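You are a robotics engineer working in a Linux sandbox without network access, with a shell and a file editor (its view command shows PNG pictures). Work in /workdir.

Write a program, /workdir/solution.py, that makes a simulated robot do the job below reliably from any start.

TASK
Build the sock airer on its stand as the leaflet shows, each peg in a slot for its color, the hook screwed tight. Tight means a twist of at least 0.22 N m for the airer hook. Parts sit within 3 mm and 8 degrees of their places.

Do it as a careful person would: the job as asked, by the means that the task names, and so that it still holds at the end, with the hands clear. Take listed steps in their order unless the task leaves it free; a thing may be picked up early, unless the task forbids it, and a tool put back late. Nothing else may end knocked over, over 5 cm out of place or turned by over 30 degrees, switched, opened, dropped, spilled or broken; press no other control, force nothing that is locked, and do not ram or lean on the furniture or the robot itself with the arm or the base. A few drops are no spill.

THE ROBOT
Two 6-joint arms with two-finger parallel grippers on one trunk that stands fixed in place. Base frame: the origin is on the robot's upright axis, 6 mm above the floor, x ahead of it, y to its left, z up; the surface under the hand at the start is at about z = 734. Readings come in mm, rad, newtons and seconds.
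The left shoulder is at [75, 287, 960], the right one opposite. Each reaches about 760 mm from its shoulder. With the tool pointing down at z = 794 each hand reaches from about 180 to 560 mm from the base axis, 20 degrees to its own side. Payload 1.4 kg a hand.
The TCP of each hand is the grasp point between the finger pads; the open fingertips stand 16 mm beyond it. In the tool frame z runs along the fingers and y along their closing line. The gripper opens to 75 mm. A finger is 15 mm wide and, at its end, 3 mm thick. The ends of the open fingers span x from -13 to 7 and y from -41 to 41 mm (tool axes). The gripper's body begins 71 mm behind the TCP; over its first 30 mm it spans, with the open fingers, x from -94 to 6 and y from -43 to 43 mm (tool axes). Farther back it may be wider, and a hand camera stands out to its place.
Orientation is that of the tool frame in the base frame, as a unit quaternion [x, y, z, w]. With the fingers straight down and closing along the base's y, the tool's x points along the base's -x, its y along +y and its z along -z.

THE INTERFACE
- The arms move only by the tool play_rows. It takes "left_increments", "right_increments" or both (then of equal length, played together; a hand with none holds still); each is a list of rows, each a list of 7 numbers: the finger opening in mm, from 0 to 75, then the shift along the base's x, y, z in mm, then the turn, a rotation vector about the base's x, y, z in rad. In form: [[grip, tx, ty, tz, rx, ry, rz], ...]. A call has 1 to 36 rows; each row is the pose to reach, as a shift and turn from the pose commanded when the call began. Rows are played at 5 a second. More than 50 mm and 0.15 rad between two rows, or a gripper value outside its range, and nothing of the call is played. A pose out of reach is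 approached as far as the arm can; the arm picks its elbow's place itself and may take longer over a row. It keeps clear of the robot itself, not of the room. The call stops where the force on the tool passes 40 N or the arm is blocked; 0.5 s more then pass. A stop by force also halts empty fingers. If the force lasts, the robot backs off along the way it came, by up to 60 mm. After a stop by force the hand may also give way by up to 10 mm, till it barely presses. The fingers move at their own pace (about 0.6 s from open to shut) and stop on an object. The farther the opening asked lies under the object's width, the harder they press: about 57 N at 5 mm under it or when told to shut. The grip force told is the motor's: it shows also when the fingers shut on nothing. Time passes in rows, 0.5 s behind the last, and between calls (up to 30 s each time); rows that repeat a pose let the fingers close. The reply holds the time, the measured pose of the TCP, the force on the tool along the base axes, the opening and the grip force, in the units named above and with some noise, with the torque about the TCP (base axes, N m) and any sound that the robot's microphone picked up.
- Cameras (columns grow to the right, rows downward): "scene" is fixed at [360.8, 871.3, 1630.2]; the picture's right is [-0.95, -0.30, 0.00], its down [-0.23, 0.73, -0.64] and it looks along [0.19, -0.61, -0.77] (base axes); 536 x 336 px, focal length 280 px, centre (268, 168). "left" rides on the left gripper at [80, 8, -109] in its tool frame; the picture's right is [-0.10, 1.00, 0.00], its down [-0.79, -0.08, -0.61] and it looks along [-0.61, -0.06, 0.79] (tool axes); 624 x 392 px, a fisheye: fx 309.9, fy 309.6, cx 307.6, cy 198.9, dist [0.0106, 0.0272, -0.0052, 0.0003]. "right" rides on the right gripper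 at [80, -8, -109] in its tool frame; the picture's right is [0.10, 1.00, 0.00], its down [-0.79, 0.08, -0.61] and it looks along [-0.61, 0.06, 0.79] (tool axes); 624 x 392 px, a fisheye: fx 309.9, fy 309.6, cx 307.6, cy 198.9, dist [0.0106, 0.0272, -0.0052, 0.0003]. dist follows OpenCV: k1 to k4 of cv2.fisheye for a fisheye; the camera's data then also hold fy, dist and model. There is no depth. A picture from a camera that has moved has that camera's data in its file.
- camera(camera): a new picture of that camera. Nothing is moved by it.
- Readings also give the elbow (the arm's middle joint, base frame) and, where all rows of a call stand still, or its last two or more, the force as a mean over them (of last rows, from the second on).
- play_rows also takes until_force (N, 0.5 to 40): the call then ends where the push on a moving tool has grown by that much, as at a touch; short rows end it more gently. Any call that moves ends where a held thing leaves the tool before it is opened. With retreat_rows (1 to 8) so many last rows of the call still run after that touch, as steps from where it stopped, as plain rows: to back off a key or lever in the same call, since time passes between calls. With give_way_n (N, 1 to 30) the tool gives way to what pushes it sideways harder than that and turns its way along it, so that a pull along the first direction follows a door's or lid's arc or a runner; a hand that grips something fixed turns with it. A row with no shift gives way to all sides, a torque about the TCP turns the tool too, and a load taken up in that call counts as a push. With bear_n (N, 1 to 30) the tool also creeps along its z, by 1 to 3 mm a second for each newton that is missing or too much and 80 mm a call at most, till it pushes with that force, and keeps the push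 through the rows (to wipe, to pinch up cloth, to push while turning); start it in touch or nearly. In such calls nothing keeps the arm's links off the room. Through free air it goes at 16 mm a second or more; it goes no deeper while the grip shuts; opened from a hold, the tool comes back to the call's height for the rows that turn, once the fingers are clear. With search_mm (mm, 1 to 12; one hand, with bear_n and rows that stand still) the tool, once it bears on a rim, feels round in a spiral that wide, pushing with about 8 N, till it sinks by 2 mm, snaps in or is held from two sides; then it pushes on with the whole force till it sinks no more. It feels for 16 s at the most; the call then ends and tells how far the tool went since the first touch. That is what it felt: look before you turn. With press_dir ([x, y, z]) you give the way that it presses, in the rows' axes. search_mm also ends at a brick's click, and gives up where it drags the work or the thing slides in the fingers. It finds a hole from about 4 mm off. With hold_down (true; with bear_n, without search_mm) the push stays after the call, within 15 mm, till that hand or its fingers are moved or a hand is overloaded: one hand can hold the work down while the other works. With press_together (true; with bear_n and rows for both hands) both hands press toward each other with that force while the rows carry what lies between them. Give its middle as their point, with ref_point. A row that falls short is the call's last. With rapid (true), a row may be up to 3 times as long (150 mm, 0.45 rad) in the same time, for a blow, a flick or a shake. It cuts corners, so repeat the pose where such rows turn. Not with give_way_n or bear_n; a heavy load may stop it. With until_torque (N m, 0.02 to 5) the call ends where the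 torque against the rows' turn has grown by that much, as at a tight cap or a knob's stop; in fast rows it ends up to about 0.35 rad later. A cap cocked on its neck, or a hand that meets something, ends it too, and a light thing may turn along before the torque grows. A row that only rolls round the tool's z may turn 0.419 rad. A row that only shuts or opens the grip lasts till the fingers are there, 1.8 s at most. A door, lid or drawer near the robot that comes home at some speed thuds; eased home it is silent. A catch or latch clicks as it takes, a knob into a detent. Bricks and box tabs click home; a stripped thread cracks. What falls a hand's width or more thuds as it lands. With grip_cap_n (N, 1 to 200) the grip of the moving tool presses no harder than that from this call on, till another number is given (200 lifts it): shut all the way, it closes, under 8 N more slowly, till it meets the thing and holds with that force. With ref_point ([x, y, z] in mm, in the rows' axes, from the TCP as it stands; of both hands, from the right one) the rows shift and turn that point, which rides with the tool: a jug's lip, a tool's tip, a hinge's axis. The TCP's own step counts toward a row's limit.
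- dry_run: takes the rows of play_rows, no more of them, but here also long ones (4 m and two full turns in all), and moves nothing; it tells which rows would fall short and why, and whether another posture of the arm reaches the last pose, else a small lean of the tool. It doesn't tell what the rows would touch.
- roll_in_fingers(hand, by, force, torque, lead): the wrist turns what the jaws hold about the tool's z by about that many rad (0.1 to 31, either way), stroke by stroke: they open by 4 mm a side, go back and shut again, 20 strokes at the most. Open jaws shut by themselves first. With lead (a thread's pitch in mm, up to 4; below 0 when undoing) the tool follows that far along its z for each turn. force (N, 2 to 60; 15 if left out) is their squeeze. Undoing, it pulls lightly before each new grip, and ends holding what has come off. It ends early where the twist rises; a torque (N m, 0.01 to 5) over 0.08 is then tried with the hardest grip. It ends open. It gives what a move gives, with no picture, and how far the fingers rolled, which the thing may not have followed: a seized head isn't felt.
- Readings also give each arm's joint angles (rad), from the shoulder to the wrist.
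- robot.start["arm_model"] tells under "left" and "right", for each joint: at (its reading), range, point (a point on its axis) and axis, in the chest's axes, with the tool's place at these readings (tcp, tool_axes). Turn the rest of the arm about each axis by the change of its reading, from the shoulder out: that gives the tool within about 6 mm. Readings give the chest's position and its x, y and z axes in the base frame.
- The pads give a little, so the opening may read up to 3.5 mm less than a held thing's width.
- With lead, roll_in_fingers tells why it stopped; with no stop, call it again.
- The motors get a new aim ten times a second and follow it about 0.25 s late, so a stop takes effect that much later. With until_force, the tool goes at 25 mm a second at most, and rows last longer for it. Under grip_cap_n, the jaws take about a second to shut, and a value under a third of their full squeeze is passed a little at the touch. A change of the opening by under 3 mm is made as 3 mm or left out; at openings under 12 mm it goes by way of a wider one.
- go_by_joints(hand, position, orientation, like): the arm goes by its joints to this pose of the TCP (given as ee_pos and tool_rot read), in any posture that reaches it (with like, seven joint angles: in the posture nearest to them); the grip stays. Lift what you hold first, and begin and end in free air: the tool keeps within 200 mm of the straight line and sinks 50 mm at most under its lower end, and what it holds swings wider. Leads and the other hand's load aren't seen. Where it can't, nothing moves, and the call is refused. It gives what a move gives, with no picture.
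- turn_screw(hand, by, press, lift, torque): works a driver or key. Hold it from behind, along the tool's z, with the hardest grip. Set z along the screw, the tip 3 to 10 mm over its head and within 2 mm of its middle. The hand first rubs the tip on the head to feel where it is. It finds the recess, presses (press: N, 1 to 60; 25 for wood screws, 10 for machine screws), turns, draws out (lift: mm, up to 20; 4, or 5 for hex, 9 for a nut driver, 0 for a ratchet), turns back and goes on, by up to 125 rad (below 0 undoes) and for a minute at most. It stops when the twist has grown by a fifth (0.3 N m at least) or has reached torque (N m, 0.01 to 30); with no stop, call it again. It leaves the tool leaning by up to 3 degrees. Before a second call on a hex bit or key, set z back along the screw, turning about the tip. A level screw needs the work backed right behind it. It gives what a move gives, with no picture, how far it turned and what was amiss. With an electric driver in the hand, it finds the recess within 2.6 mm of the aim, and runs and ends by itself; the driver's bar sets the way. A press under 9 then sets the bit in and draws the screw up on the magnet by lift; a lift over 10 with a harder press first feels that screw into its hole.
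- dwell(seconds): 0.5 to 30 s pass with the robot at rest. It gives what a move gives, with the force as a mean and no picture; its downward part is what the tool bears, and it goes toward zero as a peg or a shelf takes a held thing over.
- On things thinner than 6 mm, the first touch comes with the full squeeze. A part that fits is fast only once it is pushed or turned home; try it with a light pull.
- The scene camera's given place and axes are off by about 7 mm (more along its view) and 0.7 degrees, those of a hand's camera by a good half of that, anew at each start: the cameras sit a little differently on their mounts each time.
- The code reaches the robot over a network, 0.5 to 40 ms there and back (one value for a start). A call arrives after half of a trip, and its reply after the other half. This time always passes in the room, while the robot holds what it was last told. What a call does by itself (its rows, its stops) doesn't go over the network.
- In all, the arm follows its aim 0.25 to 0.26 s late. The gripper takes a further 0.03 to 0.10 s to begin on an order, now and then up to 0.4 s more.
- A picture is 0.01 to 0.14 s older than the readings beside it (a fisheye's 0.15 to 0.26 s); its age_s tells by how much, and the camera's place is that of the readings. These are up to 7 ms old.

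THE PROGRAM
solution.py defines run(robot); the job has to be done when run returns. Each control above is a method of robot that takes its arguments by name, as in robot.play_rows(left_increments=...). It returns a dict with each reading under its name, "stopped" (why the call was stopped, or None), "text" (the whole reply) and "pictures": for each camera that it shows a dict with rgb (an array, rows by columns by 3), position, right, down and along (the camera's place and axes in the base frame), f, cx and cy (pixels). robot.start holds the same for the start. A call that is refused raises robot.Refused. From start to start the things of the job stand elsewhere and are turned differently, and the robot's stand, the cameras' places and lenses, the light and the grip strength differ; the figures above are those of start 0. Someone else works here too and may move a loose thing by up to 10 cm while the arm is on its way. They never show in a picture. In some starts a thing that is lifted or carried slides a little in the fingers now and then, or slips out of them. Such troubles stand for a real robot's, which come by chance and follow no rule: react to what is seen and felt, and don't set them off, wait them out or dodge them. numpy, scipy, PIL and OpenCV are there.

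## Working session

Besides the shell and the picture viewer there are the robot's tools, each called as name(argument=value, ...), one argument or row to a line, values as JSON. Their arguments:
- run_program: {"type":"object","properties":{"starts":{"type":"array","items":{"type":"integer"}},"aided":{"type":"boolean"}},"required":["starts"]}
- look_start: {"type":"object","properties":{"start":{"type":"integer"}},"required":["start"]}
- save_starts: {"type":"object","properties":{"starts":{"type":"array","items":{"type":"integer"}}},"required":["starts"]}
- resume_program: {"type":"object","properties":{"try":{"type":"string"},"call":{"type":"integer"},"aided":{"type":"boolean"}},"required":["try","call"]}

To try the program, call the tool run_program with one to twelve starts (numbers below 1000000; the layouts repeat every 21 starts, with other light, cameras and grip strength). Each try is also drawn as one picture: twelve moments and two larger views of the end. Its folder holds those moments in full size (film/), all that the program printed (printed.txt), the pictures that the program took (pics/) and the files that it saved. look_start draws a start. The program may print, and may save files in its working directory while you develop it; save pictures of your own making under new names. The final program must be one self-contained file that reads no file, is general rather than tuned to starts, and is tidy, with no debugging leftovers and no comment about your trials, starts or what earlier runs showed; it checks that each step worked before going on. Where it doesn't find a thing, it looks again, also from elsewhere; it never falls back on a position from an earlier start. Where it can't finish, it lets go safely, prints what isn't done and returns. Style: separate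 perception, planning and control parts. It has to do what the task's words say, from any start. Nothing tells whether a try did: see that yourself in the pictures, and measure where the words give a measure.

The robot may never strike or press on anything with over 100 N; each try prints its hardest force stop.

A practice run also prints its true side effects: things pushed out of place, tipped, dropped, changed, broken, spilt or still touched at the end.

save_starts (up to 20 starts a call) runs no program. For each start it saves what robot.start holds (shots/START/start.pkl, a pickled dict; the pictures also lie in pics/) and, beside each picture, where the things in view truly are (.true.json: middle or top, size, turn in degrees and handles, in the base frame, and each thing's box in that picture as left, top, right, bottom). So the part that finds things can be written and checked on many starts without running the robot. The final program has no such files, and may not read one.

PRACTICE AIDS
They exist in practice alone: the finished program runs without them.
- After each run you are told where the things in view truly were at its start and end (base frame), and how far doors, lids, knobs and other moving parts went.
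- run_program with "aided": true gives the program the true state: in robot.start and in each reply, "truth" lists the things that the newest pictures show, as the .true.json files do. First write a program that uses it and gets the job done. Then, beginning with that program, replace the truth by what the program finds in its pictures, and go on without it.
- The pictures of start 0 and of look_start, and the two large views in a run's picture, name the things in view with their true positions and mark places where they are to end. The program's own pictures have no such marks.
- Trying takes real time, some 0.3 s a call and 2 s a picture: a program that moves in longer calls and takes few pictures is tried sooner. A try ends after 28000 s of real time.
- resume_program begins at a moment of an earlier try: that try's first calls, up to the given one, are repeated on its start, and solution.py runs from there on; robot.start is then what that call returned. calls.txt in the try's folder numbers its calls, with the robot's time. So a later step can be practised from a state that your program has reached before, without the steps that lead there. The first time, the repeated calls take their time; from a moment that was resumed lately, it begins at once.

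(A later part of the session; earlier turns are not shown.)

```bash
cd /workdir && ls && wc -l src/*.py && cat sol_full.py exp.py harness.py dev.py
```

```text
__pycache__
ba.pkl
ba.py
dbg.py
dev.py
dry.sh
dry2.sh
e.py
ed.py
exp.py
geo.py
harness.py
kinfit.py
kinfit2.py
kinfit3.py
lay.py
lg.sh
lib0.py
meas.py
mont.py
ns.py
off.py
pics
runs
sfm.py
shots
sol_dev1.py
sol_full.py
sol_peg1.py
solution.py
src
src_034
src_037
src_v1
start0
t1.py
t10.py
t11.py
t12.py
t13.py
t14.py
t15.py
t16.py
t17.py
t18.py
t19.py
t2.py
t20.py
t21.py
t22.py
t23.py
t24.py
t25.py
t26.py
t27.py
t28.py
t29.py
t3.out
t3.py
t30.py
t31.py
t32.py
t33.py
t4.py
t40.py
t41.py
t42.py
t43.py
t44.py
t45.py
t46.py
t47.py
t48.py
t49.py
t5.py
t50.py
t51.py
t6.py
t7.py
t8.py
t9.py
v
w0.pkl
    98 src/a_geometry.py
   168 src/b_shapes.py
   192 src/c_arm.py
   186 src/d_pictures.py
   326 src/e_world.py
   262 src/f_detect.py
   124 src/g_space.py
   262 src/h_grasps.py
   194 src/j_control.py
   323 src/k_scout.py
   281 src/l_worker.py
   295 src/m_builder.py
  2711 total
import sys
sys.path.insert(0,'/workdir')
from exp import *
import traceback
def run(robot):
    J,rob=begin(robot,Builder);verbose(rob);A.print=lambda *a:(log('PRINT',rob.calls,*a),print(rob.calls,*a))
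    B=A.Builder;A.Builder=lambda r:(setattr(A,"Builder",B),J)[1]
    try: A.run(rob)
    except Exception: log(traceback.format_exc());raise
    finally: checkpoint(J,rob,'end')
import sys
sys.path.insert(0,'/workdir')
from harness import *
globals().update({k:v for k,v in A.__dict__.items() if not k.startswith('_') and k!='run'})
U=np.r_[1,1,1,DEG,DEG,DEG]
def verbose(rob):
    play=Hand.play
    def play2(h,aims,**k):
        t=h.reply['time_s'];r=play(h,aims,**k);log('   play',rob.calls,len(aims),'%.1fs'%(h.reply['time_s']-t),'tool',h.tool[:3,3],'f',h.exerted([0,1,2]),'tw %.2f/%.2f'%(h.twist,-h.reply[h.side+'_ft_torque'][2]),'F',np.array(h.reply[h.side+'_ft_force']),'gap',h.gap,k or '',r or '');return r
    Hand.play=play2
"""development only"""
import sys,os,time,pickle,io,types,glob
os.environ['OMP_NUM_THREADS']='1';os.environ['OPENBLAS_NUM_THREADS']='1'
import numpy as np,cv2
np.set_printoptions(precision=1,suppress=True,linewidth=200)
A=types.ModuleType('airer');sys.modules['airer']=A
for f in sorted(glob.glob('/workdir/src/*.py')): exec(compile(open(f).read(),f,'exec'),A.__dict__)
SH={'BAR':A.BAR,'SPINE':A.SPINE,'COVER':A.COVER,'STAND':A.STAND,'RACK':A.RACK,'HOOK':A.HOOK,**{'P%d'%k:v for k,v in A.PEGS.items()}}
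class Rob:
    def __init__(s,robot,calls=0): s.truth=None;s.r=robot;s.start=robot.start;s.Refused=robot.Refused;s.calls=calls;s.last=robot.start
    def __getattr__(s,n):
        def f(**k):
            s.calls+=1;r=getattr(s.r,n)(**k)
            if n!='camera': s.last=r
            if n=='camera': s.pic=r['pictures'][k['camera']];s.truth=r.get('truth')
            extra=[l for l in r['text'].split('\n') if not l.startswith(('time_s','left_','right_','chest')) and l.strip() and 'joints allow' not in l and not l.startswith('stops so far')]
            if n!='camera' and (r.get('stopped') or extra): log('  call',s.calls,n,r.get('stopped'),' | '.join(extra)[:300])
            return r
        return f
LOG=open('log.txt','a') if os.getcwd()!='/workdir' else sys.stdout
def log(*a): print(*a,file=LOG,flush=True)
def dump(obj,path,light=False):
    class P(pickle.Pickler):
        def persistent_id(s,o):
            if isinstance(o,A.Shape): return [k for k,v in SH.items() if v is o][0]
            if isinstance(o,Rob): return 'robot'
            if light and isinstance(o,A.TopView): return 'none'
    P(open(path,'wb')).dump(obj)
def load(path,robot=None):
    class U(pickle.Unpickler):
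        def persistent_load(s,k): return robot if k=='robot' else SH.get(k)
    return U(open(path,'rb')).load()
def overlay(W,view,rgb,zoom=2):
    im=cv2.resize(rgb[...,::-1],None,fx=zoom,fy=zoom,interpolation=cv2.INTER_CUBIC);c=W.camera(view);sol={b:W.solid(b) for b in W.bodies}
    for b in W.bodies:
        e=view.picture.predict_edges(c,sol[b],sol.values());s=view.support.get(b)
        col=(0,0,255) if s is None or not s.good else (255,0,255) if isinstance(b.parent,A.Arm) else (0,160,0)
        for p in e.pixel: cv2.circle(im,tuple((((p+0.5)*zoom-0.5)*8).astype(int)),9,col,-1,cv2.LINE_AA,3)
    return im
NAMES={'spine':'airer spine','cross bar':'cross bar','cover strip':'cover strip','peg':'peg','hook':'hook','stand':'stand'}
def versus(W,truth):
    if isinstance(truth,dict): truth=truth.get('things',[])
    out=[];pegs=[]
    for b in W.bodies:
        c=A.apply(W.pose_of(b),W.scale*(b.shape.low+b.shape.high)/2)
        T=[t for t in truth if NAMES.get(b.name,'?') in t['name'] and 'centre' in t]
        if not T: continue
        t=min(T,key=lambda t:A.norm(c-t['centre']));d=c-t['centre']
        if A.norm(d)>25: continue
        if b.name=='peg' and b.parent is not None and getattr(b.parent,'name','')=='rack': pegs.append(d);continue
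        out.append('%s%s%s'%(b.name[:5],'*' if isinstance(b.parent,A.Arm) else '',d))
    return ' '.join(out)+(' rackpegs%s'%np.mean(pegs,0) if pegs else '')
def install(job,rob):
    os.makedirs('dbg',exist_ok=True);look=A.Scout.look;observe=A.Scout.observe;state={}
    def look2(J,h):
        v=look(J,h);W=J.world
        if J.top is not None: dump((W,v.arm,v.posture,dict(rob.pic,truth=rob.truth)),'dbg/%04d.pkl'%rob.calls);state['before']={b:A.inv(W.camera(v))@W.pose_of(b) for b in W.bodies}
        return v
    def observe2(J,h,*bodies,**k):
        r=observe(J,h,*bodies,**k);W=J.world;v=h.view;before=state['before']
        cv2.imwrite('dbg/%04d.jpg'%rob.calls,overlay(W,v,rob.pic['rgb']),[1,88])
        log('  look',rob.calls,v.arm.side[0],'' if r else 'BAD','%.2f'%A.Support.pooled(v.support.values()).share,' '.join('%s%s:%d/%.2f/%d/%.2f d%.1f'%(b.name[:5],'*' if isinstance(b.parent,A.Arm) else '',s.count,s.share,s.cross_count,s.cross_share,A.norm(A.difference(A.inv(W.camera(v))@W.pose_of(b),before[b])[:3])) for b,s in v.support.items() if b in W.bodies and (b in bodies or isinstance(b.parent,A.Arm) or (not s.good and s.count>25 and b.name!='peg'))))
        if rob.truth: log('    truth',versus(W,rob.truth))
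        return r
    A.Scout.look=look2;A.Scout.observe=observe2
A.note=log
def checkpoint(job,rob,name):
    dump((job,rob.calls),'ck_%s.pkl'%name);log('checkpoint',name,'call',rob.calls,'cpu %.0f'%time.process_time())
def begin(robot,cls,ck=None):
    rob=Rob(robot)
    if ck: job,rob.calls=load(ck,rob)
    else: job=cls(rob)
    install(job,rob);return job,rob
import glob,pickle,time,sys
def build(parts='abcdefghijklm'):
    return '\n\n'.join(open(f).read().rstrip()+'\n' for f in sorted(glob.glob('/workdir/src/*.py')) if f.split('/')[-1][0] in parts)
```

```bash
cd /workdir && cat src/l_worker.py
```

```text
# =============================================================================
# The worker: takes, puts, slides and turns one part, looking before and after each step.
# =============================================================================

SLIP = sigmas(2, 0.3, 2, 0.7, 2.5, 0.7)
ON_STUD = sigmas(0.2, 0.2, 0.8, 0.4, 0.4, 0.5)
FRAME_PLAY = {SPINE: sigmas(0.5, 0.5, 0.7, 1.2, 0.6, 0.5), BAR: sigmas(0.3, 0.3, 0.3, 0.3, 0.6, 1.0), COVER: sigmas(0.3, 0.3, 0.3, 0.3, 0.2, 0.4)}
SQUEEZE, SLIP_PIXELS = 8.0, 1.0
SEAT_TOLERANCE = 2.5
LOOSE_LENGTH = 16.0  # of a peg, that goes into a slot before the fit gets snug
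TIGHT_TWIST = 0.45


class Worker(Scout):
    def looseness(self, body):
        """How a body may have shifted since it was last touched."""
        if isinstance(body.parent, Arm):
            return np.sqrt(np.kron(np.eye(2), body.local[:3, :3] ** 2) @ SLIP ** 2)
        return body.sigma / 4

    def expect(self, hand, body, share=None):
        """Looks whether a body still lies where it was."""
        self.world.loosen(body, self.looseness(body))
        if not self.observe(hand, body) and not (share and hand.view.support.get(body, Support(share=1)).share > share):
            self.world.lose(body)
            raise Trouble(f'the {body.name} is not where it was')

    def check_grip(self, hand, toward=None):
        """Looks how the part sits in the fingers now, and at the body that it is to go on."""
        world, body = self.world, hand.held
        self.observe(hand, *filter(None, [toward]))
        view, before = hand.view, world.save()
        edges = view.picture.predict_edges(world.camera(view), world.solid(body), [world.solid(body)])
        slips = [pose((x, 0, z), rot(Y * pitch * DEG)) for x, z, pitch in grid((0, -6, 6, -13, 13), (0, 6, -6), (0, -9, 9, -20, 20)).T]
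        places = [(0, hand.arm, slip @ body.local, self.looseness(body)) for slip in slips]
        found = self.adopt_best(body, places[:1], [view]) or self.adopt_best(body, places[1:], [view])
        moved = np.abs(world.residuals(view, body, edges)[0]).max(initial=0)
        note('    grip', found, '%.1f px' % moved, difference(body.local, places[0][2]) / np.r_[1, 1, 1, DEG, DEG, DEG])
        if moved < SLIP_PIXELS:
            world.restore(before)

    def shake_frame(self):
        """Allows for the play in the frame after it has been touched."""
        for body in filter(self.knows, self.strips):
            if body.root is self.stand:
                self.world.loosen(body, FRAME_PLAY[body.shape])

    def take(self, hand, leg):
        world, source = self.world, leg.source
        body = source.body

        def target(height=0.0):
            return shifted(world.pose_of(body) @ leg.grasp, Z * height)

        hand.grip = min(FULL_GAP, leg.width + source.play)
        self.go(hand, hand.arm.readings_for(target(HOVER + 8)))
        self.expect(hand, body)
        hand.move_to(target(14))
        hand.settle(target(14), 1.5, 3)
        hand.nudge(difference(target(1), hand.tool), 7)
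        self.expect(hand, body, 0.3)
        if not hand.settle(target(), 1.0):
            raise Trouble(f'the fingers did not get round the {body.name}')
        hand.set_grip(leg.width - SQUEEZE)
        if abs(hand.gap - leg.width + 1) > 4:
            hand.set_grip(leg.width + source.play)
            raise Trouble(f'the {body.name} is not between the fingers')
        off = difference(inv(hand.tool) @ target(), np.eye(4)) * (1, 0, 1, 0, 1, 0)
        world.attach(body, hand.arm, nudged(np.eye(4), off) @ inv(leg.grasp), np.zeros(6))
        hand.held, hand.held_width = body, hand.gap
        hand.rise(source.lift)
        self.check_grip(hand)

    def look_past(self, hand, goal):
        """Looks at a goal from both sides, where the held part hides less of it."""
        tool = self.over(hand, goal, goal.lift)
        for side in (1, -1):
            q = hand.arm.readings_for(shifted(tool, side * 50 * tool[:3, 1] + 10 * Z))
            if hand.arm.slack(q) > 0.03 and self.space().clearance(hand.arm.true_tool(q), self.balls(hand)) > 12:
                self.go(hand, q)
                self.check_grip(hand, goal.parent)

    def over(self, hand, goal, height=0.0):
        """The tool's pose that holds its part so high over a goal."""
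        return shifted(self.world.placed(goal.parent, goal.local), Z * height) @ inv(hand.held.local)

    def lower(self, hand, goal, push, enough=0.0):
        foot = apply(hand.held.local, Z * hand.held.shape.low[2] * self.world.scale)
        return hand.lower(self.over(hand, goal), foot, goal.depth, push, enough)

    def put(self, hand, goal):
        body = hand.held
        finish = self.lay_down if not goal.parent else self.start_thread if goal.turn else self.plug_in if body in self.pegs else self.set_on_pins
        for attempt in range(4):
            if goal.parent and (attempt or body.shape in (SPINE, COVER)):
                self.look_past(hand, goal)
            self.go(hand, hand.arm.readings_for(self.over(hand, goal, goal.lift)))
            self.check_grip(hand, goal.parent)
            hand.move_to(self.over(hand, goal, goal.depth + 10))
            if goal.parent:
                self.check_grip(hand, goal.parent)
            if finish(hand, goal):
                return
            hand.press(0.0)
            hand.move_to(self.over(hand, goal, goal.lift), -1.0)
            self.shake_frame()
        raise Trouble(f'the {body.name} does not go into its place')

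    def lay_down(self, hand, goal):
        left = self.lower(hand, goal, 3.0)
        hand.press(1.5)
        self.check_grip(hand)
        note('left %.1f' % left, 'off', difference(self.world.pose_of(hand.held), goal.place) / np.r_[1, 1, 1, DEG, DEG, DEG])
        return hand.tool[2, 3] < self.over(hand, goal, 5.0)[2, 3]

    def set_on_pins(self, hand, goal):
        left, before = self.lower(hand, goal, 6.0), np.inf
        while SEAT_TOLERANCE < left < before - 4:
            note('blocked %.1f' % left)
            self.check_grip(hand)
            hand.rub(self.over(hand, goal), 2.0, 5.0)
            hand.press(3.0)
            left, before = self.lower(hand, goal, 8.0), left
        hand.press(1.5)
        self.check_grip(hand)
        note('left %.1f' % left, 'off', difference(self.world.pose_of(hand.held), goal.place) / np.r_[1, 1, 1, DEG, DEG, DEG])
        return hand.tool[2, 3] < self.over(hand, goal, SEAT_TOLERANCE)[2, 3]

    def plug_in(self, hand, goal):
        def enters():
            hand.move_to(self.over(hand, goal, goal.depth - LOOSE_LENGTH), 0.5, 4.0)
            note('entry %.1f' % (hand.tool - self.over(hand, goal, goal.depth))[2, 3], (hand.tool - self.over(hand, goal))[:2, 3])
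            return hand.tool[2, 3] < self.over(hand, goal, goal.depth - 0.55 * LOOSE_LENGTH)[2, 3]

        self.lower(hand, goal, 2.5, goal.depth - 2)
        if not enters():
            hand.rub(self.over(hand, goal), 1.2, 3.5)
            if not enters():
                return False
        left = hand.push_home(self.over(hand, goal), goal.depth - LOOSE_LENGTH, goal.local is not goal.rest)
        note('left %.1f at %.1f N' % (left, hand.push))
        hand.press(1.0)
        return left < goal.depth - LOOSE_LENGTH

    def start_thread(self, hand, goal):
        note('onto stud %.1f' % self.lower(hand, goal, 3.0))
        hand.rub(self.over(hand, goal), 1.5, 2.0)
        note('rubbed', (hand.tool - self.over(hand, goal))[:3, 3])
        self.turn_knob(hand, goal.turn, 3.0)
        hand.press(1.5)
        note('turned', (self.world.pose_of(hand.held) - goal.place)[:3, 3])
        return hand.is_caught()

    def let_go(self, hand, goal):
        world, body = self.world, hand.held
        local, hand.held = world.local_to(goal.parent, world.pose_of(body)), None
        if goal.turn:
            world.attach(body, goal.parent, flat_pose(goal.local[:3, 3], yaw_of(local)), ON_STUD)
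        elif goal.parent:
            world.attach(body, goal.parent, goal.rest, SEATED)
        else:
            world.attach(body, None, settled(body.shape, world.scale, local), ON_TABLE if body in self.strips else ROLLED_ABOUT)
        hand.set_grip(hand.held_width + goal.play)
        hand.rise(HOVER + 8)
        self.confirm(hand, body)

    def confirm(self, hand, body):
        """Looks whether a part that was let go lies where it should; a peg may stand proud of its slot."""
        world, point = self.world, self.world.pose_of(body)[:3, 3]
        places = [(0, body.parent, body.local, body.sigma)]
        if body in self.pegs and body.parent:
            places = self.places_in(body.parent, self.slot_of(body))
        if body.root is self.stand:
            self.shake_frame()
        self.observe(hand, *filter(None, [body.parent]), without=body)
        world.lose(body)
        if not (self.adopt_best(body, places, [hand.view]) or self.adopt_best(body, places, self.look_around(point, 2))):
            raise Trouble(f'the {body.name} did not stay where it was put')
        note('seat', difference(body.local, places[0][2]) / np.r_[1, 1, 1, DEG, DEG, DEG])

    def touch(self, body, points, way=np.zeros(3)):
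        """Sets shut fingers on one of a body's points, from where they can follow a way. Returns the hand, if one can."""
        plan = plan_touch(list(self.hands), self.space([body] if way[2] else []), points, way)
        if not plan:
            return None
        hand, local = self.hands[plan[0]], inv(self.world.pose_of(body)) @ plan[1]
        hand.grip = 0.0
        self.go(hand, hand.arm.readings_for(shifted(plan[1], Z * HOVER)))
        self.expect(hand, body, 0.45)
        hand.lower(self.world.pose_of(body) @ local, Z * TIP_REACH, 0, 4.0)
        return hand

    def drag(self, body, way):
        """Slides a part over the table under the fingertips; tells whether a hand could get at it."""
        world = self.world
        hand = self.touch(body, top_points(*world.solid(body)), way)
        if hand:
            start = hand.tool
            hand.move_to(shifted(start, way + 8 * unit(way)), 4.0)
            hand.press(2.0)
            moved = shifted(body.local, (hand.tool - start)[:3, 3] * (1, 1, 0))
            world.attach(body, None, moved, np.maximum(body.sigma, sigmas(5, 5, 0, 0, 0, 4)))
            hand.rise(HOVER + 8)
            self.confirm(hand, body)
        return bool(hand)

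    def press_home(self, peg):
        hand = self.touch(peg, [apply(self.world.pose_of(peg), Z * CAP[2] * self.world.scale)], -Z * self.pride(peg))
        if hand:
            hand.push_home(shifted(hand.tool, -Z * self.pride(peg)), PEG_REACH)
            hand.press(0.0)
            hand.rise(HOVER + 8)
            self.confirm(hand, peg)

    # ----- the hook on its stud

    def arc(self, tool, angle, step):
        """Poses of a tool that goes clockwise round the stud."""
        axis = pose(apply(self.world.pose_of(self.spine), Z * STUD_TOP))
        return [axis @ flat_pose((0, 0, 0), -a) @ inv(axis) @ tool for a in np.linspace(0, angle, 2 + int(abs(angle) / step))[1:]]

    def turn_knob(self, hand, angle, push):
        """Turns the held knob clockwise until it resists; returns the angle that is left."""
        start = hand.tool
        hand.glide(self.arc(start, angle, 0.04), push, until_torque=0.2)
        return wrap(angle + yaw_of(hand.tool @ inv(start)) - 2) + 2

    def withstands(self, hand, twist):
        """Twists the held knob so hard, again and again; tells whether it stops giving way."""
        hand.glide([hand.tool], 1.0, -twist)
        for _ in range(4):
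            start = hand.tool
            hand.glide([start], 1.0, -twist)
            note('   gave %.2f' % (yaw_of(hand.tool @ inv(start)) / DEG), hand.twist)
            if abs(yaw_of(hand.tool @ inv(start))) < 0.4 * DEG and -hand.twist > 0.8 * twist:
                return True
        return False

    def sight_hook(self, hand):
        """Looks how far down the hook is and which way its loop faces."""
        world, hook = self.world, self.hook
        self.observe(hand, without=hook)
        turned = [hook.local @ flat_pose((0, 0, 0), yaw * DEG) for yaw in range(-30, 31, 2)]
        contrast = Sight.of(world, hand.view, world.bodies).wire_contrast([world.placed(self.spine, t) for t in turned], world.scale)
        best = turned[np.argmax(contrast - 0.02 * np.linspace(-1, 1, len(turned)) ** 2)]
        note('   loop', np.argmax(contrast) * 2 - 30, '%.2f' % contrast.max(), 'z %.1f' % hook.local[2, 3])
        return self.adopt_best(hook, [(0, self.spine, flat_pose(Z * best[2, 3], yaw_of(best)), ON_STUD)], [hand.view])

    def stroke(self, hand, grasp, width, low, high):
        """Takes the knob at a yaw up to `high`, with the loop between the pads, and turns it to `low`. Tells whether it is tight."""
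        world, hook = self.world, self.hook

        def target(yaw, height):
            return flat_pose(world.pose_of(hook)[:3, 3] + Z * height, yaw) @ grasp

        yaws = np.arange(high, low + 0.35, -0.02)
        yaw = yaws[np.argmax(np.abs(wrap(yaws - yaw_of(world.pose_of(hook)), math.pi)) < 42 * DEG)]
        hand.grip = width + HOOK_PLAY
        now = (low + high) / 2 + wrap(yaw_of(hand.tool @ inv(grasp)) - (low + high) / 2)
        if norm(difference(hand.tool, target(now, 0))) < 12:
            hand.glide(self.arc(target(now, 4), now - yaw, 0.1))
        else:
            self.go(hand, hand.arm.readings_for(target(yaw, HOVER)))
            self.sight_hook(hand)
            hand.move_to(target(yaw, 4))
        self.sight_hook(hand)
        hand.settle(target(yaw, 1.5), 1.3, 4)
        hand.set_grip(width - SQUEEZE)
        if hand.gap < width - 5:
            hand.set_grip(width + HOOK_PLAY)
            raise Trouble('the knob is not between the fingers')
        left, tight = yaw - low, False
        for _ in range(8):
            left = self.turn_knob(hand, left, 2.0)
            tight = (hand.reply['stopped'] or -hand.twist > 0.3) and self.withstands(hand, TIGHT_TWIST)
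            if tight or left < 0.25:
                break
        hand.press(0.5)
        hook.local = hook.local @ flat_pose((0, 0, 0), yaw_of(hand.tool @ inv(grasp)) - yaw)
        hand.set_grip(width + HOOK_PLAY)
        return tight
```

```bash
cd /workdir && cat src/m_builder.py
```

```text
# =============================================================================
# The porter: gets a part to where it is wanted, whatever happens on the way.
# =============================================================================

BAR_SEATS = [flat_pose((x, 0, SPINE_HEIGHT), math.pi / 2) for x in (0, -NOTCH_PITCH, NOTCH_PITCH)]
SPINE_SEAT, COVER_SEAT = pose(Z * POST_TOP), pose(Z * (SPINE_HEIGHT + BAR_HEIGHT))
HOOK_SEAT = pose(Z * (SPINE_HEIGHT + BAR_HEIGHT + COVER_HEIGHT))
THREAD_LEAD_IN = 3.0
LONGEST_DRAG = 130.0


class Porter(Worker):
    def ghosts(self):
        """The airer's frame as it will stand."""
        world = self.world
        spine = world.placed(self.stand, SPINE_SEAT)
        parts = [(SPINE, np.eye(4)), (COVER, COVER_SEAT)] + [(BAR, seat) for seat in BAR_SEATS]
        return [(shape, spine @ world.sized(seat), world.scale) for shape, seat in parts]

    def under_airer(self, shape, place):
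        points = apply(place, shape_balls(shape, self.world.scale)[:, :3])
        points[:, 2] = self.world.table + POST_TOP + SPINE_HEIGHT
        return Space(0, self.ghosts(), fixtures=()).box_distances(points).min() < 30

    def room_around(self, body, solids=()):
        """For each cell of the table, how far it is from the rim, from other bodies and from the hull of these solids."""
        world, top, free = self.world, self.top, self.table_top.copy()
        for other in world.bodies:
            if other is not body and (other.parent is None or other in self.pegs):
                free &= ~top.footprint(*world.solid(other))
        if solids:
            free &= ~top.region(np.vstack([apply(t, shape_balls(shape, scale)[:, :3]) for shape, t, scale in solids]))
        return cv2.distanceTransform(free.astype(np.uint8), cv2.DIST_L2, 5) * top.CELL

    # ----- stations

    def source(self, body):
        place = self.world.pose_of(body)
        upright = place[2, 2] > UPRIGHT
        depth = PEG_REACH * self.world.scale if upright and body in self.pegs else np.clip(body.local[2, 3] - 20, 0, 35)
        return Station(body.parent, body.local, place, depth, play=HOOK_PLAY if upright and body is self.hook else JAW_PLAY, body=body)

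    def seats(self, parent, local, depth, yaws=(0, math.pi)):
        turned = [local @ flat_pose((0, 0, 0), yaw) for yaw in yaws]
        return [Station(parent, one, self.world.placed(parent, one), depth * self.world.scale, rest=one) for one in turned]

    def slot_seats(self, parent, slot):
        """A peg may be let go before it is right down; it stays there and can be pressed home."""
        seats = self.seats(parent, slot, PEG_REACH)
        for seat, height in itertools.product(seats[:], (8, 16, 25, 34)):
            local = shifted(seat.rest, Z * height)
            seats.append(Station(parent, local, self.world.placed(parent, local), seat.depth - height, 2 + height / 30, rest=seat.rest))
        return seats

    def spare_slots(self):
        return [seat for parent, slot, _ in self.slots() if not self.peg_in(parent, slot) for seat in self.seats(parent, slot, PEG_REACH)]

    def stud_seats(self, parent, spine):
        """The hook is started on the stud with as long a turn as can be."""
        seats = []
        for turn in (175, 135, 100, 70):
            for seat in self.seats(parent, spine @ pose(Z * (STUD_TOP - THREAD_LEAD_IN)), THREAD_LEAD_IN, np.arange(0, 360, 15) * DEG):
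                seat.turn, seat.cost, seat.play = turn * DEG, (175 - turn) / 50, HOOK_PLAY
                seats.append(seat)
        return seats

    def stops(self, body, attitudes, count=200):
        """Free places on the table, away from where the airer stands."""
        world = self.world
        attitudes = [resting(body.shape, world.scale, r, np.zeros(2)) for r in attitudes]
        found = free_places(self.top, self.room_around(body, self.ghosts()), shape_balls(body.shape, world.scale), attitudes,
                            world.pose_of(body)[:3, 3], count)
        play = HOOK_PLAY if body is self.hook and attitudes[0][2, 2] > UPRIGHT else JAW_PLAY
        return [Station(None, local, world.placed(None, local), cost=0.03 * max(0, 45 - left), play=play) for local, left in found]

    def standing_stops(self, up):
        """Places where the lying hook can be stood up; it may be let go leaning a little."""
        stops = self.stops(self.hook, [rot(unit(np.cross(up, Z)) * lean * DEG) for lean in (0, -8, 8, -15, 15)], 600)
        for stop in stops:
            stop.cost += 15 * (1 - stop.local[2, 2])
            stop.righted = self.world.placed(None, settled(HOOK, self.world.scale, stop.local))
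        return stops

    # ----- routes

    def plan(self, sources, goals, aside=False):
        """The legs that take one of the sources' bodies to a goal. With `aside`, the last leg has to wait until the frame stands."""
        world, body, arms = self.world, sources[0].body, list(self.hands)
        holder = self.hands.get(body.parent)
        attitude = (holder.taken_from if holder else sources[0].place)[:3, :3]
        upright = attitude[2, 2] > UPRIGHT
        grasps = Grasps.of(pinches_of(body.shape, world.scale, attitude[2]) + ([holder.grasp] if holder else []),
                           [] if upright else pinches_of(body.shape, world.scale, Z))
        without = [body] if all(source.body is body for source in sources) else []
        space, later = self.space(without), self.space(without, self.ghosts()) if aside else None
        waiting = [replace(source, cost=source.cost + OVERHANG_COST * self.under_airer(body.shape, source.place))
                   for source in sources if not holder] if aside else sources
        cost, legs = plan_route(arms, grasps, later or space, waiting, goals)
        if cost > REGRASP_COST + 1 and not (holder and legs):
            stops = self.spare_slots() if body in self.pegs else []
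            if body is self.hook and not upright:
                stops += self.standing_stops(attitude[2])
            if not (body in self.pegs and upright):
                stops += self.stops(body, [settled(body.shape, world.scale, pose(r=attitude))[:3, :3]])
            cost, legs = min((cost, legs), plan_route(arms, grasps, space, sources, goals, stops, later), key=lambda route: route[0])
        note('route', body.name, '%.1f' % cost, [(leg.arm.side, '%.0f' % np.degrees(np.arccos(-leg.grasp[2, 2])), 'w%.0f' % leg.width, leg.grasp[:3, 3], leg.goal.place[:3, 3], leg.goal.cost) for leg in legs])
        return legs

    def slide(self, body, goals, aside):
        """Drags a part that no hand can take toward the nearest place where one can."""
        source, room = self.source(body), self.room_around(body)
        options = [replace(source, local=shifted(source.local, shift), place=shifted(source.place, shift), cost=cost,
                           slide=first * min(1, LONGEST_DRAG / norm(first)))
                   for first, shift, cost in slides(lambda points: room[self.top.cells(points[..., :2] @ (1, 1j))],
                                                    apply(source.place, shape_balls(body.shape, self.world.scale)[::2, :3]))]
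        for _ in range(6):
            legs = options and self.plan(options, goals, aside)
            if not legs:
                break
            way = legs[0].source.slide
            note('slide', way)
            if self.drag(body, way):
                return
            options = [other for other in options if unit(other.slide) @ unit(way) < 0.95]
        across = -unit(source.place[:3, 2 if abs(source.place[2, 2]) < UPRIGHT else 1] * (1, 1, 0))
        if not any(self.drag(body, 35 * rot(Z * turn * DEG) @ across) for turn in (0, 180, 90, -90)):
            raise Stuck(f'no hand gets at the {body.name}')

    def advance(self, bodies, goals, aside=False):
        """Moves one of the bodies one leg toward a goal. Returns it if it has got there or, with `aside`, can wait where it is."""
        astray = [body for body in bodies if not self.knows(body) or isinstance(body.parent, Arm) or body.local[2, 2] < 0.99]
        bodies = sorted(astray, key=self.knows)[-1:] or bodies
        self.find(bodies[0])
        goals = goals()
        legs = self.plan([self.source(body) for body in bodies], goals, aside)
        if not legs:
            if isinstance(bodies[0].parent, Arm):
                self.set_down(self.hands[bodies[0].parent])
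            else:
                self.slide(bodies[0], goals, aside)
            return None
        if aside and len(legs) == 1:
            return bodies[0]
        hand, body, goal = self.hands[legs[0].arm], legs[0].source.body, legs[0].goal
        if not hand.held:
            hand.taken_from = legs[0].source.place
            with self.attempt_at(legs[0].source.place @ legs[0].grasp):
                self.take(hand, legs[0])
            if not plan_route([hand.arm], Grasps.of([hand.grasp]), self.space(), [self.source(body)], [goal])[1]:
                goal = next((leg.goal for leg in self.plan([self.source(body)], goals, aside)), goal)
        self.deliver(hand, goal)
        return body if goal in goals else None

    def deliver(self, hand, goal):
        with self.attempt_at(goal.place @ hand.grasp[0]):
            self.put(hand, goal)
            self.let_go(hand, goal)

    @contextlib.contextmanager
    def attempt_at(self, tool):
        try:
            yield
        except Trouble:
            self.mishaps.append(tool)
            raise

    def set_down(self, hand):
        """Lays what a hand holds on the table, as it comes."""
        world, body = self.world, hand.held
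        attitudes = [rot(Y * pitch * DEG) @ DOWN @ body.local[:3, :3] for pitch in range(-50, 21, 10)]
        stops = self.stops(body, attitudes, 400)
        for stop in stops:
            stop.cost += apply(stop.local, body.shape.bounds.mean((0, 1)))[2] / 10
        legs = plan_route([hand.arm], Grasps.of([hand.grasp]), self.space(), [self.source(body)], stops)[1]
        if not legs:
            raise Stuck(f'there is no room to put the {body.name} down')
        self.deliver(hand, legs[0].goal)

    def insist(self, step, tries=12):
        """Repeats a step until it returns something."""
        reason = 'it takes too many moves'
        for _ in range(tries):
            try:
                result = step()
                if result:
                    return result
            except (Trouble, self.robot.Refused) as trouble:
                reason = trouble
                print(f'Trying again: {trouble}')
                self.back_off()
        raise Stuck(reason)

    def back_off(self):
        for hand in set(self.hands.values()) - self.parked:
            if self.space().clearance(hand.tool, self.balls(hand)) < 20:
                with contextlib.suppress(Trouble, self.robot.Refused):
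                    hand.rise(HOVER + 8)


# =============================================================================
# The builder: the leaflet's steps.
# =============================================================================

class Builder(Porter):
    def clear_site(self):
        def on_frame(seats):
            return lambda: [one for seat in seats for one in self.seats(self.stand, SPINE_SEAT @ seat, STUD_TOP - seat[2, 3])]

        waiting = [(self.hook, lambda: self.stud_seats(self.stand, SPINE_SEAT)), *((bar, on_frame(BAR_SEATS)) for bar in self.bars),
                   (self.cover, on_frame([COVER_SEAT]))]
        for body, goals in 2 * waiting:
            with contextlib.suppress(Stuck):
                self.insist(lambda: self.advance([body], goals, aside=True), 7)
            self.empty_hands()

    def fit_spine(self):
        self.insist(lambda: self.advance([self.spine], lambda: self.seats(self.stand, SPINE_SEAT, POST_PIN_TOP - POST_TOP)))

    def fit_bars(self):
        bars = list(self.bars)
        for seat, top in zip(BAR_SEATS, (STUD_TOP, SIDE_PIN_TOP, SIDE_PIN_TOP)):
            bars.remove(self.insist(lambda: self.advance(bars, lambda: self.seats(self.spine, seat, top - SPINE_HEIGHT))))

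    def fit_cover(self):
        self.insist(lambda: self.advance([self.cover], lambda: self.seats(self.spine, COVER_SEAT, STUD_TOP - COVER_SEAT[2, 3])))

    def screw_hook(self):
        world, hook = self.world, self.hook
        if not (self.knows(hook) and hook.parent is self.spine or self.advance([hook], lambda: self.stud_seats(self.spine, np.eye(4)))):
            return False
        plan = plan_strokes(list(self.hands), self.space([hook]), world.placed(self.spine, HOOK_SEAT)[:3, 3] + 2 * Z, world.scale)
        if not plan:
            raise Stuck('no hand can turn the hook')
        note('strokes', plan[0].side, np.degrees(np.arccos(-plan[1][2, 2])), np.degrees(plan[3:]))
        hand = self.hands[plan[0]]
        try:
            tight = any(self.stroke(hand, *plan[1:]) for _ in range(25))
        finally:
            hand.rise(HOVER + 8)
            self.confirm(hand, hook)
        return tight and hook.local[2, 3] - HOOK_SEAT[2, 3] < SEAT_TOLERANCE

    def fit_hook(self):
        self.insist(self.screw_hook)

    def fill_slot(self, parent, slot, pegs):
        peg = self.peg_in(parent, slot)
        if peg not in pegs:
            peg = self.advance(pegs, lambda: self.slot_seats(parent, slot))
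        if peg and self.pride(peg) > SEAT_TOLERANCE:
            self.press_home(peg)
            if self.pride(peg) > SEAT_TOLERANCE:
                self.advance([peg], lambda: self.slot_seats(parent, slot))
                return None
        return peg

    def fit_pegs(self, colour):
        """Fills the slots of one colour from the back to the front, so that no peg stands in the way of the next."""
        def order(entry):
            x, y, _ = (inv(self.bench()) @ self.world.placed(*entry[:2]))[:3, 3]
            return 0.2 * abs(x) - y

        pegs = [peg for peg in self.pegs if peg.shape is PEGS[colour]]
        for parent, slot, _ in sorted((entry for entry in self.slots() if entry[2] == colour), key=order):
            pegs.remove(self.insist(lambda: self.fill_slot(parent, slot, pegs)))

    def empty_hands(self):
        for hand in self.hands.values():
            self.insist(lambda: not hand.held or self.set_down(hand), 4)

    def withdraw(self):
        self.empty_hands()
        for hand in self.hands.values():
            self.insist(lambda: self.park(hand) or True, 3)

    def steps(self):
        return [('looking round', self.survey), ('clearing the site', self.clear_site), ('the spine on the stand', self.fit_spine),
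                ('the cross bars', self.fit_bars), ('the cover strip', self.fit_cover), ('the hook screwed tight', self.fit_hook),
                ('the yellow pegs', lambda: self.fit_pegs(YELLOW)), ('the blue pegs', lambda: self.fit_pegs(BLUE)),
                ('the red pegs', lambda: self.fit_pegs(RED))]


def run(robot):
    builder = Builder(robot)
    steps = builder.steps()
    try:
        while steps:
            steps[0][1]()
            print(f'Done: {steps.pop(0)[0]}')
    except (Stuck, Trouble, robot.Refused) as reason:
        print(f'Not done, as {reason}: ' + ', '.join(name for name, _ in steps))
    try:
        builder.withdraw()
    except Stuck as reason:
        print(f'The hands are not clear, as {reason}')
```

```bash
cd /workdir && cp sol_full.py solution.py && cat src/k_scout.py
```

```text
# =============================================================================
# The scout: moves the cameras about and keeps the model of the world up to date.
# =============================================================================

TABLE_GUESS = 734.0
UNSEEN_HEIGHT = 115.0
WORK_RADIUS = 800.0
ON_TABLE = sigmas(4, 4, 0.15, 0.2, 0.05, 1.5)
ROLLED_ABOUT = sigmas(2, 2, 2, 3, 5, 8)
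IN_SLOT = sigmas(0.6, 0.6, 0.15, 0.8, 0.8, 1.5)
SEATED = sigmas(0.5, 0.5, 1.0, 1.0, 1.0, 1.5)
PROUD = sigmas(2, 1.5, 3, 4, 6, 4)
ANYHOW = sigmas(5, 5, 5, 12, 6, 6)
RINGS_OF_VIEWS = (({'left': (-45, -15, 15, 45, 75, 105), 'right': (35, 5, -25, -55)}, 330, 1040, 10),
                  ({'left': (90, 65, 40, 15, -10, -35), 'right': (25, 0, -25, -50)}, 500, 1010, 28))


class Scout:
    def __init__(self, robot):
        self.robot = robot
        self.world = world = World(robot.start, TABLE_GUESS)
        self.hands = {world.arms[side]: Hand(robot, world, side) for side in HANDS}
        self.rack, self.stand = world.declare('rack', RACK), world.declare('stand', STAND)
        self.spine, self.cover, self.hook = (world.declare(*what) for what in (('spine', SPINE), ('cover strip', COVER), ('hook', HOOK)))
        self.bars = [world.declare('cross bar', BAR) for _ in range(3)]
        self.pegs = [world.declare('peg', PEGS[colour]) for _, colour in RACK_SLOTS]
        self.strips = [self.cover, self.spine, *self.bars]
        self.parked, self.mishaps = set(), []
        self.top = self.table_top = None

    # ----- what is where

    def knows(self, body):
        return body in self.world.bodies

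    def slots(self):
        """Every slot that can take a peg now: its parent, its pose there, and the colour that belongs in it."""
        slots = [(self.rack, pose(slot), None) for slot, _ in RACK_SLOTS]
        for side in (-1, 1) if self.hook.parent is self.spine else ():
            slots += [(bar, pose((side * x, 0, BAR_HEIGHT)), colour) for bar in self.bars for x, colour in ((INNER_SLOT, YELLOW), (OUTER_SLOT, BLUE))]
            slots.append((self.spine, pose((side * END_SLOT, 0, SPINE_HEIGHT)), RED))
        return slots

    def peg_in(self, parent, slot):
        return next((peg for peg in filter(self.knows, self.pegs) if peg.parent is parent and norm((peg.local - slot)[:2, 3]) < 22), None)

    def slot_of(self, peg):
        return min((slot for parent, slot, _ in self.slots() if parent is peg.parent), key=lambda slot: norm((peg.local - slot)[:2, 3]))

    def pride(self, peg):
        """How far a peg stands proud of its slot."""
        return (peg.local - self.slot_of(peg))[2, 3]

    @staticmethod
    def places_in(parent, slot):
        """Candidates for a peg in a slot, right down or standing proud."""
        return [(0, parent, slot, SEATED)] + [(-0.1, parent, shifted(slot, Z * height), PROUD) for height in range(7, 55, 7)]

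    def bench(self):
        """The stand's pose, turned so that its y points away from the robot."""
        t = self.world.pose_of(self.stand)
        return t if t[:2, 1] @ t[:2, 3] > 0 else t @ flat_pose((0, 0, 0), math.pi)

    # ----- getting about

    def easel(self):
        """A box for the leaflet, which leans back behind the stand and behind whatever lies there."""
        bench, foot = self.bench(), 175.0
        for shape, t, scale in (self.world.solid(body) for body in self.world.bodies if body.parent is None):
            points = apply(inv(bench) @ t, shape_balls(shape, scale)[:, :3])
            foot = max(foot, points[np.abs(points[:, 0]) < 330, 1].max(initial=0) + 25)
        return bench @ pose((0, foot, 0), rot(-X * 25 * DEG)) @ pose((0, 100, 200)), np.array([300.0, 100.0, 200.0])

    def space(self, without=(), extra=()):
        world = self.world
        solids = [world.solid(body) for body in world.bodies if body not in without and not isinstance(body.root.parent, Arm)]
        if not self.knows(self.stand):
            return Space(world.table + UNSEEN_HEIGHT, solids)
        return Space(world.table, [*solids, *extra], (TRUNK, self.easel()), self.mishaps)

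    def balls(self, hand):
        balls = gripper_balls(max(hand.gap, hand.grip), hand.arm.sign)
        if hand.held:
            balls = np.r_[balls, carried(shape_balls(hand.held.shape, self.world.scale), hand.held.local)]
        return balls

    def go(self, hand, q):
        self.make_room_for(hand)
        self.travel(hand, q)

    def travel(self, hand, q):
        way = find_way(hand.arm, hand.q, q, self.space(), self.balls(hand))
        if not way:
            raise Trouble('there is no free way')
        hand.travel(way)

    def park(self, hand):
        if hand not in self.parked:
            self.travel(hand, posture_at(hand.arm, 65 * DEG, 270, 1030, 8 * DEG))
            self.parked.add(hand)

    def make_room_for(self, hand):
        for other in self.hands.values():
            if other is not hand:
                self.park(other)
        self.parked.discard(hand)

    def look(self, hand):
        view = hand.look()
        self.world.arrive(view)
        return view

    def observe(self, hand, *bodies, without=None):
        """Fits the model to a new picture; tells whether these bodies show as they should."""
        world, view = self.world, self.look(hand)
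        before = best = world.save()
        best_share, supports = 0.35, {}
        for reaches in ((7, 3.5, 2), (16, 9, 4, 2), (36, 24, 14, 7, 3.5, 2)):
            view.support = {}
            if reaches[0] > 20:
                world.doubt(view.arm)
            world.fit(view, [body for body in world.bodies if body not in (hand.held, without)], reaches)
            share = Support.pooled(view.support.values()).share
            share += 0.1 * (all(view.support.get(body, Support()).good for body in bodies) - 1)
            if share > best_share + 0.05:
                best, best_share, supports = world.save(), share, view.support
            world.restore(before)
            if best_share > 0.72 and all(supports.get(body, Support()).good for body in bodies):
                break
        world.restore(best)
        view.support, hand.view = supports, view
        return all(supports.get(body, Support()).good for body in bodies)

    def look_from(self, hand, q):
        self.go(hand, q)
        return self.look(hand)

    def look_at(self, hand, point, distance, roll=None):
        space, balls = self.space(), self.balls(hand)
        for q in viewpoints(hand.arm, hand.lens, point, distance, roll):
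            if space.clearance(hand.arm.true_tool(q), balls) > 30:
                return self.look_from(hand, q)
        return None

    def look_around(self, point, count, distance=220):
        """Views of a point from places that lie well apart."""
        world, space, options, views = self.world, self.space(), [], []
        solids = [world.solid(body) for body in world.bodies]
        for hand in self.hands.values():
            postures = viewpoints(hand.arm, hand.lens, point, distance)
            for q in postures[::1 + len(postures) // 200]:
                tool = hand.arm.true_tool(q)
                away = apply(tool, hand.arm.mount()[:3, 3]) - point
                if space.clearance(tool, self.balls(hand)) > 35 and tool[2, 3] > world.table + UNSEEN_HEIGHT:
                    hidden = (cast(solids, point + away, unit(ring(20, 0, 5) - away))[0] < norm(away) - 30).mean()
                    options.append((norm(away) / distance + 2 * hidden, hand, q, unit(away)))
        chosen = []
        for _ in range(min(count, len(options))):
            chosen.append(min(options, key=lambda one: one[0] + 5 * sum(max(0, 0.75 - norm(one[3] - other[3])) for other in chosen)))
        for _, hand, q, _ in sorted(chosen, key=lambda one: one[1] in self.parked):
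            hand.grip = hand.grip if hand.held else FULL_GAP
            self.go(hand, q)
            self.observe(hand)
            views.append(hand.view)
        return views

    # ----- the first look round

    def sight_rack(self, view):
        world = self.world
        found = find_rack(view.picture, world.camera(view), world.table)
        if found:
            place, caps, pixels = found
            if not self.knows(self.rack):
                world.attach(self.rack, None, place, sigmas(40, 40, 0.15, 0.05, 0.05, 10))
                for peg, (slot, _) in zip(self.pegs, RACK_SLOTS):
                    world.attach(peg, self.rack, pose(slot), IN_SLOT)
            world.fit_points(view, self.rack, caps, pixels, 2.0)
            world.fit(view)

    def calibrate(self):
        """Learns each arm's errors from its own fingers and from the rack, seen in several postures."""
        world, hands = self.world, list(self.hands.values())[::-1]
        views = [self.look(hand) for hand in hands]
        for view in views:
            world.fit_fingers(view)
        for view in views:
            if not self.knows(self.rack):
                self.sight_rack(view)
        for azimuth, hand in itertools.product((-15, -45, 15, 45), hands):
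            if not self.knows(self.rack):
                self.sight_rack(self.look_from(hand, posture_at(hand.arm, azimuth * DEG, 320, 1030, 15 * DEG)))
        if not self.knows(self.rack):
            raise Trouble('the peg rack is not in sight')
        for hand in hands:
            for roll, distance in ((0, 330), (-80, 250), (-35, 360), (35, 240), (80, 310)):
                view = self.look_at(hand, apply(world.pose_of(self.rack), Z * RACK_SIZE[2]), distance, roll * DEG)
                if view:
                    self.sight_rack(view)
                    views.append(view)
        return views

    def sweep(self, azimuths, radius, height, pitch):
        views = []
        for hand in self.hands.values():
            for azimuth in azimuths[hand.side]:
                views.append(self.look_from(hand, posture_at(hand.arm, azimuth * DEG, radius, height, pitch * DEG)))
                self.world.fit(views[-1])
        return views

    def survey(self):
        world, loose = self.world, [*self.strips, self.hook]
        views = self.calibrate()
        for ring_of_views in RINGS_OF_VIEWS:
            views += self.sweep(*ring_of_views)
            self.search([self.stand], views)
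            if self.knows(self.stand):
                self.search(loose, views)
                world.start_over()
                for view in views[:2]:
                    world.fit_fingers(view)
                for view in views:
                    world.arrive(view)
                    world.fit(view)
                self.search(loose, views)
                if all(map(self.knows, loose)):
                    break
        if not self.knows(self.stand):
            raise Trouble('the stand is not in sight')
        world.anchor(self.stand)
        self.map_table(views, loose)
        for hand in self.hands.values():
            self.polish(hand)

    def polish(self, hand):
        """Looks at the stand from the postures in which the arm's model is least sure."""
        world, arm = self.world, hand.arm
        options = viewpoints(arm, hand.lens, apply(world.pose_of(self.stand), Z * POST_TOP / 2), 170, least_elbow=0.45)
        options = options[np.linspace(0, len(options) - 1, min(len(options), 150)).astype(int)]
        options = options[self.space().clearance(arm.true_tool(options), self.balls(hand)) > 45]
        for _ in range(min(len(options), 3)):
            note('unsure', max(world.uncertainty(arm, q) for q in options))
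            self.go(hand, max(options, key=lambda q: world.uncertainty(arm, q)))
            self.observe(hand)

    def map_table(self, views, loose):
        """Finds the part of the table that things can be put on: it looks bare and lies about the kit."""
        world, bench = self.world, self.bench()
        self.top = TopView([Sight.of(world, view, loose) for view in views], world.table + 5)
        for body in filter(self.knows, loose):
            self.top.cover_up(*world.solid(body))
        kit = np.vstack([apply(t, shape_balls(shape, scale)[:, :3]) for shape, t, scale in map(world.solid, world.bodies)])
        kit = apply(inv(bench), kit)
        about = self.top.region(apply(bench, corners(kit.min(0) - (200, 60, 0), np.maximum(kit.max(0) + (200, 15, 0), 130))))
        _, patches = cv2.connectedComponents((about & (cv2.blur(self.top.maps[None], (3, 3)) > 0.45)).astype(np.uint8))
        self.table_top = patches == np.bincount(patches[patches > 0]).argmax()

    # ----- finding what has no place

    def best_views(self, body, views, count=3):
        world = self.world
        solid, solids = world.solid(body), [world.solid(other) for other in world.bodies]

        def worth(view):
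            camera = world.camera(view)
            away = camera[:3, 3] - solid[1][:3, 3]
            return len(view.picture.predict_edges(camera, solid, solids).point) * away[2] / norm(away) ** 2

        return sorted(views, key=worth)[::-1][:count]

    def try_place(self, body, parent, local, sigma, views):
        """Puts a body at a supposed place and tells how well the pictures bear that out."""
        world = self.world
        world.attach(body, parent, local, sigma)
        supports = []
        for view in self.best_views(body, views):
            world.arrive(view)
            world.fit(view, [body])
            supports.append(view.support.pop(body, Support()))
        return Support.pooled(supports)

    def adopt_best(self, body, candidates, views, enough=np.inf):
        """Of (score, parent, pose, sigma) candidates, keeps the best that the pictures bear out."""
        world = self.world
        before = best = world.save()
        best_score = -np.inf
        for score, *place in candidates:
            support = self.try_place(body, *place, views)
            if support.good and score + support.share > best_score:
                best_score, best = score + support.share, world.save()
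            world.restore(before)
            if best_score >= enough:
                break
        world.restore(best)
        return best is not before

    def search(self, bodies, views):
        world, top = self.world, None
        bodies = [body for body in bodies if not self.knows(body)]
        sights = [Sight.of(world, view) for view in views] if bodies else []
        for body in bodies:
            if body is self.hook:
                for spot, witnesses in spots_of(sights, world.table + 14, GREEN, (15, 40)):
                    if norm(spot - self.bench()[:3, 3]) < WORK_RADIUS and self.adopt_best(body, (
                            (score, None, place, ROLLED_ABOUT) for score, place in hook_poses(spot, witnesses, world.table, world.scale)), views):
                        break
            else:
                top = top or TopView(sights, world.table + 8)
                places = top.matches(body.shape.material[0], *(world.scale * (body.shape.high - body.shape.low)[:2]))
                if self.adopt_best(body, ((0, None, place, ON_TABLE) for place in places), views, enough=0):
                    top.cover_up(*world.solid(body))

    def find(self, body):
        """Looks for a body that has no place: first where it was last, then all over the table."""
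        if self.knows(body):
            return
        views = [] if body.last_place is None else self.look_around(np.r_[body.last_place[:2], self.world.table], 3, 300)
        for ring_of_views in (None, *RINGS_OF_VIEWS):
            views += self.sweep(*ring_of_views) if ring_of_views else []
            self.search([body], views)
            if self.knows(body):
                return
        raise Stuck(f'the {body.name} is not to be found')
```

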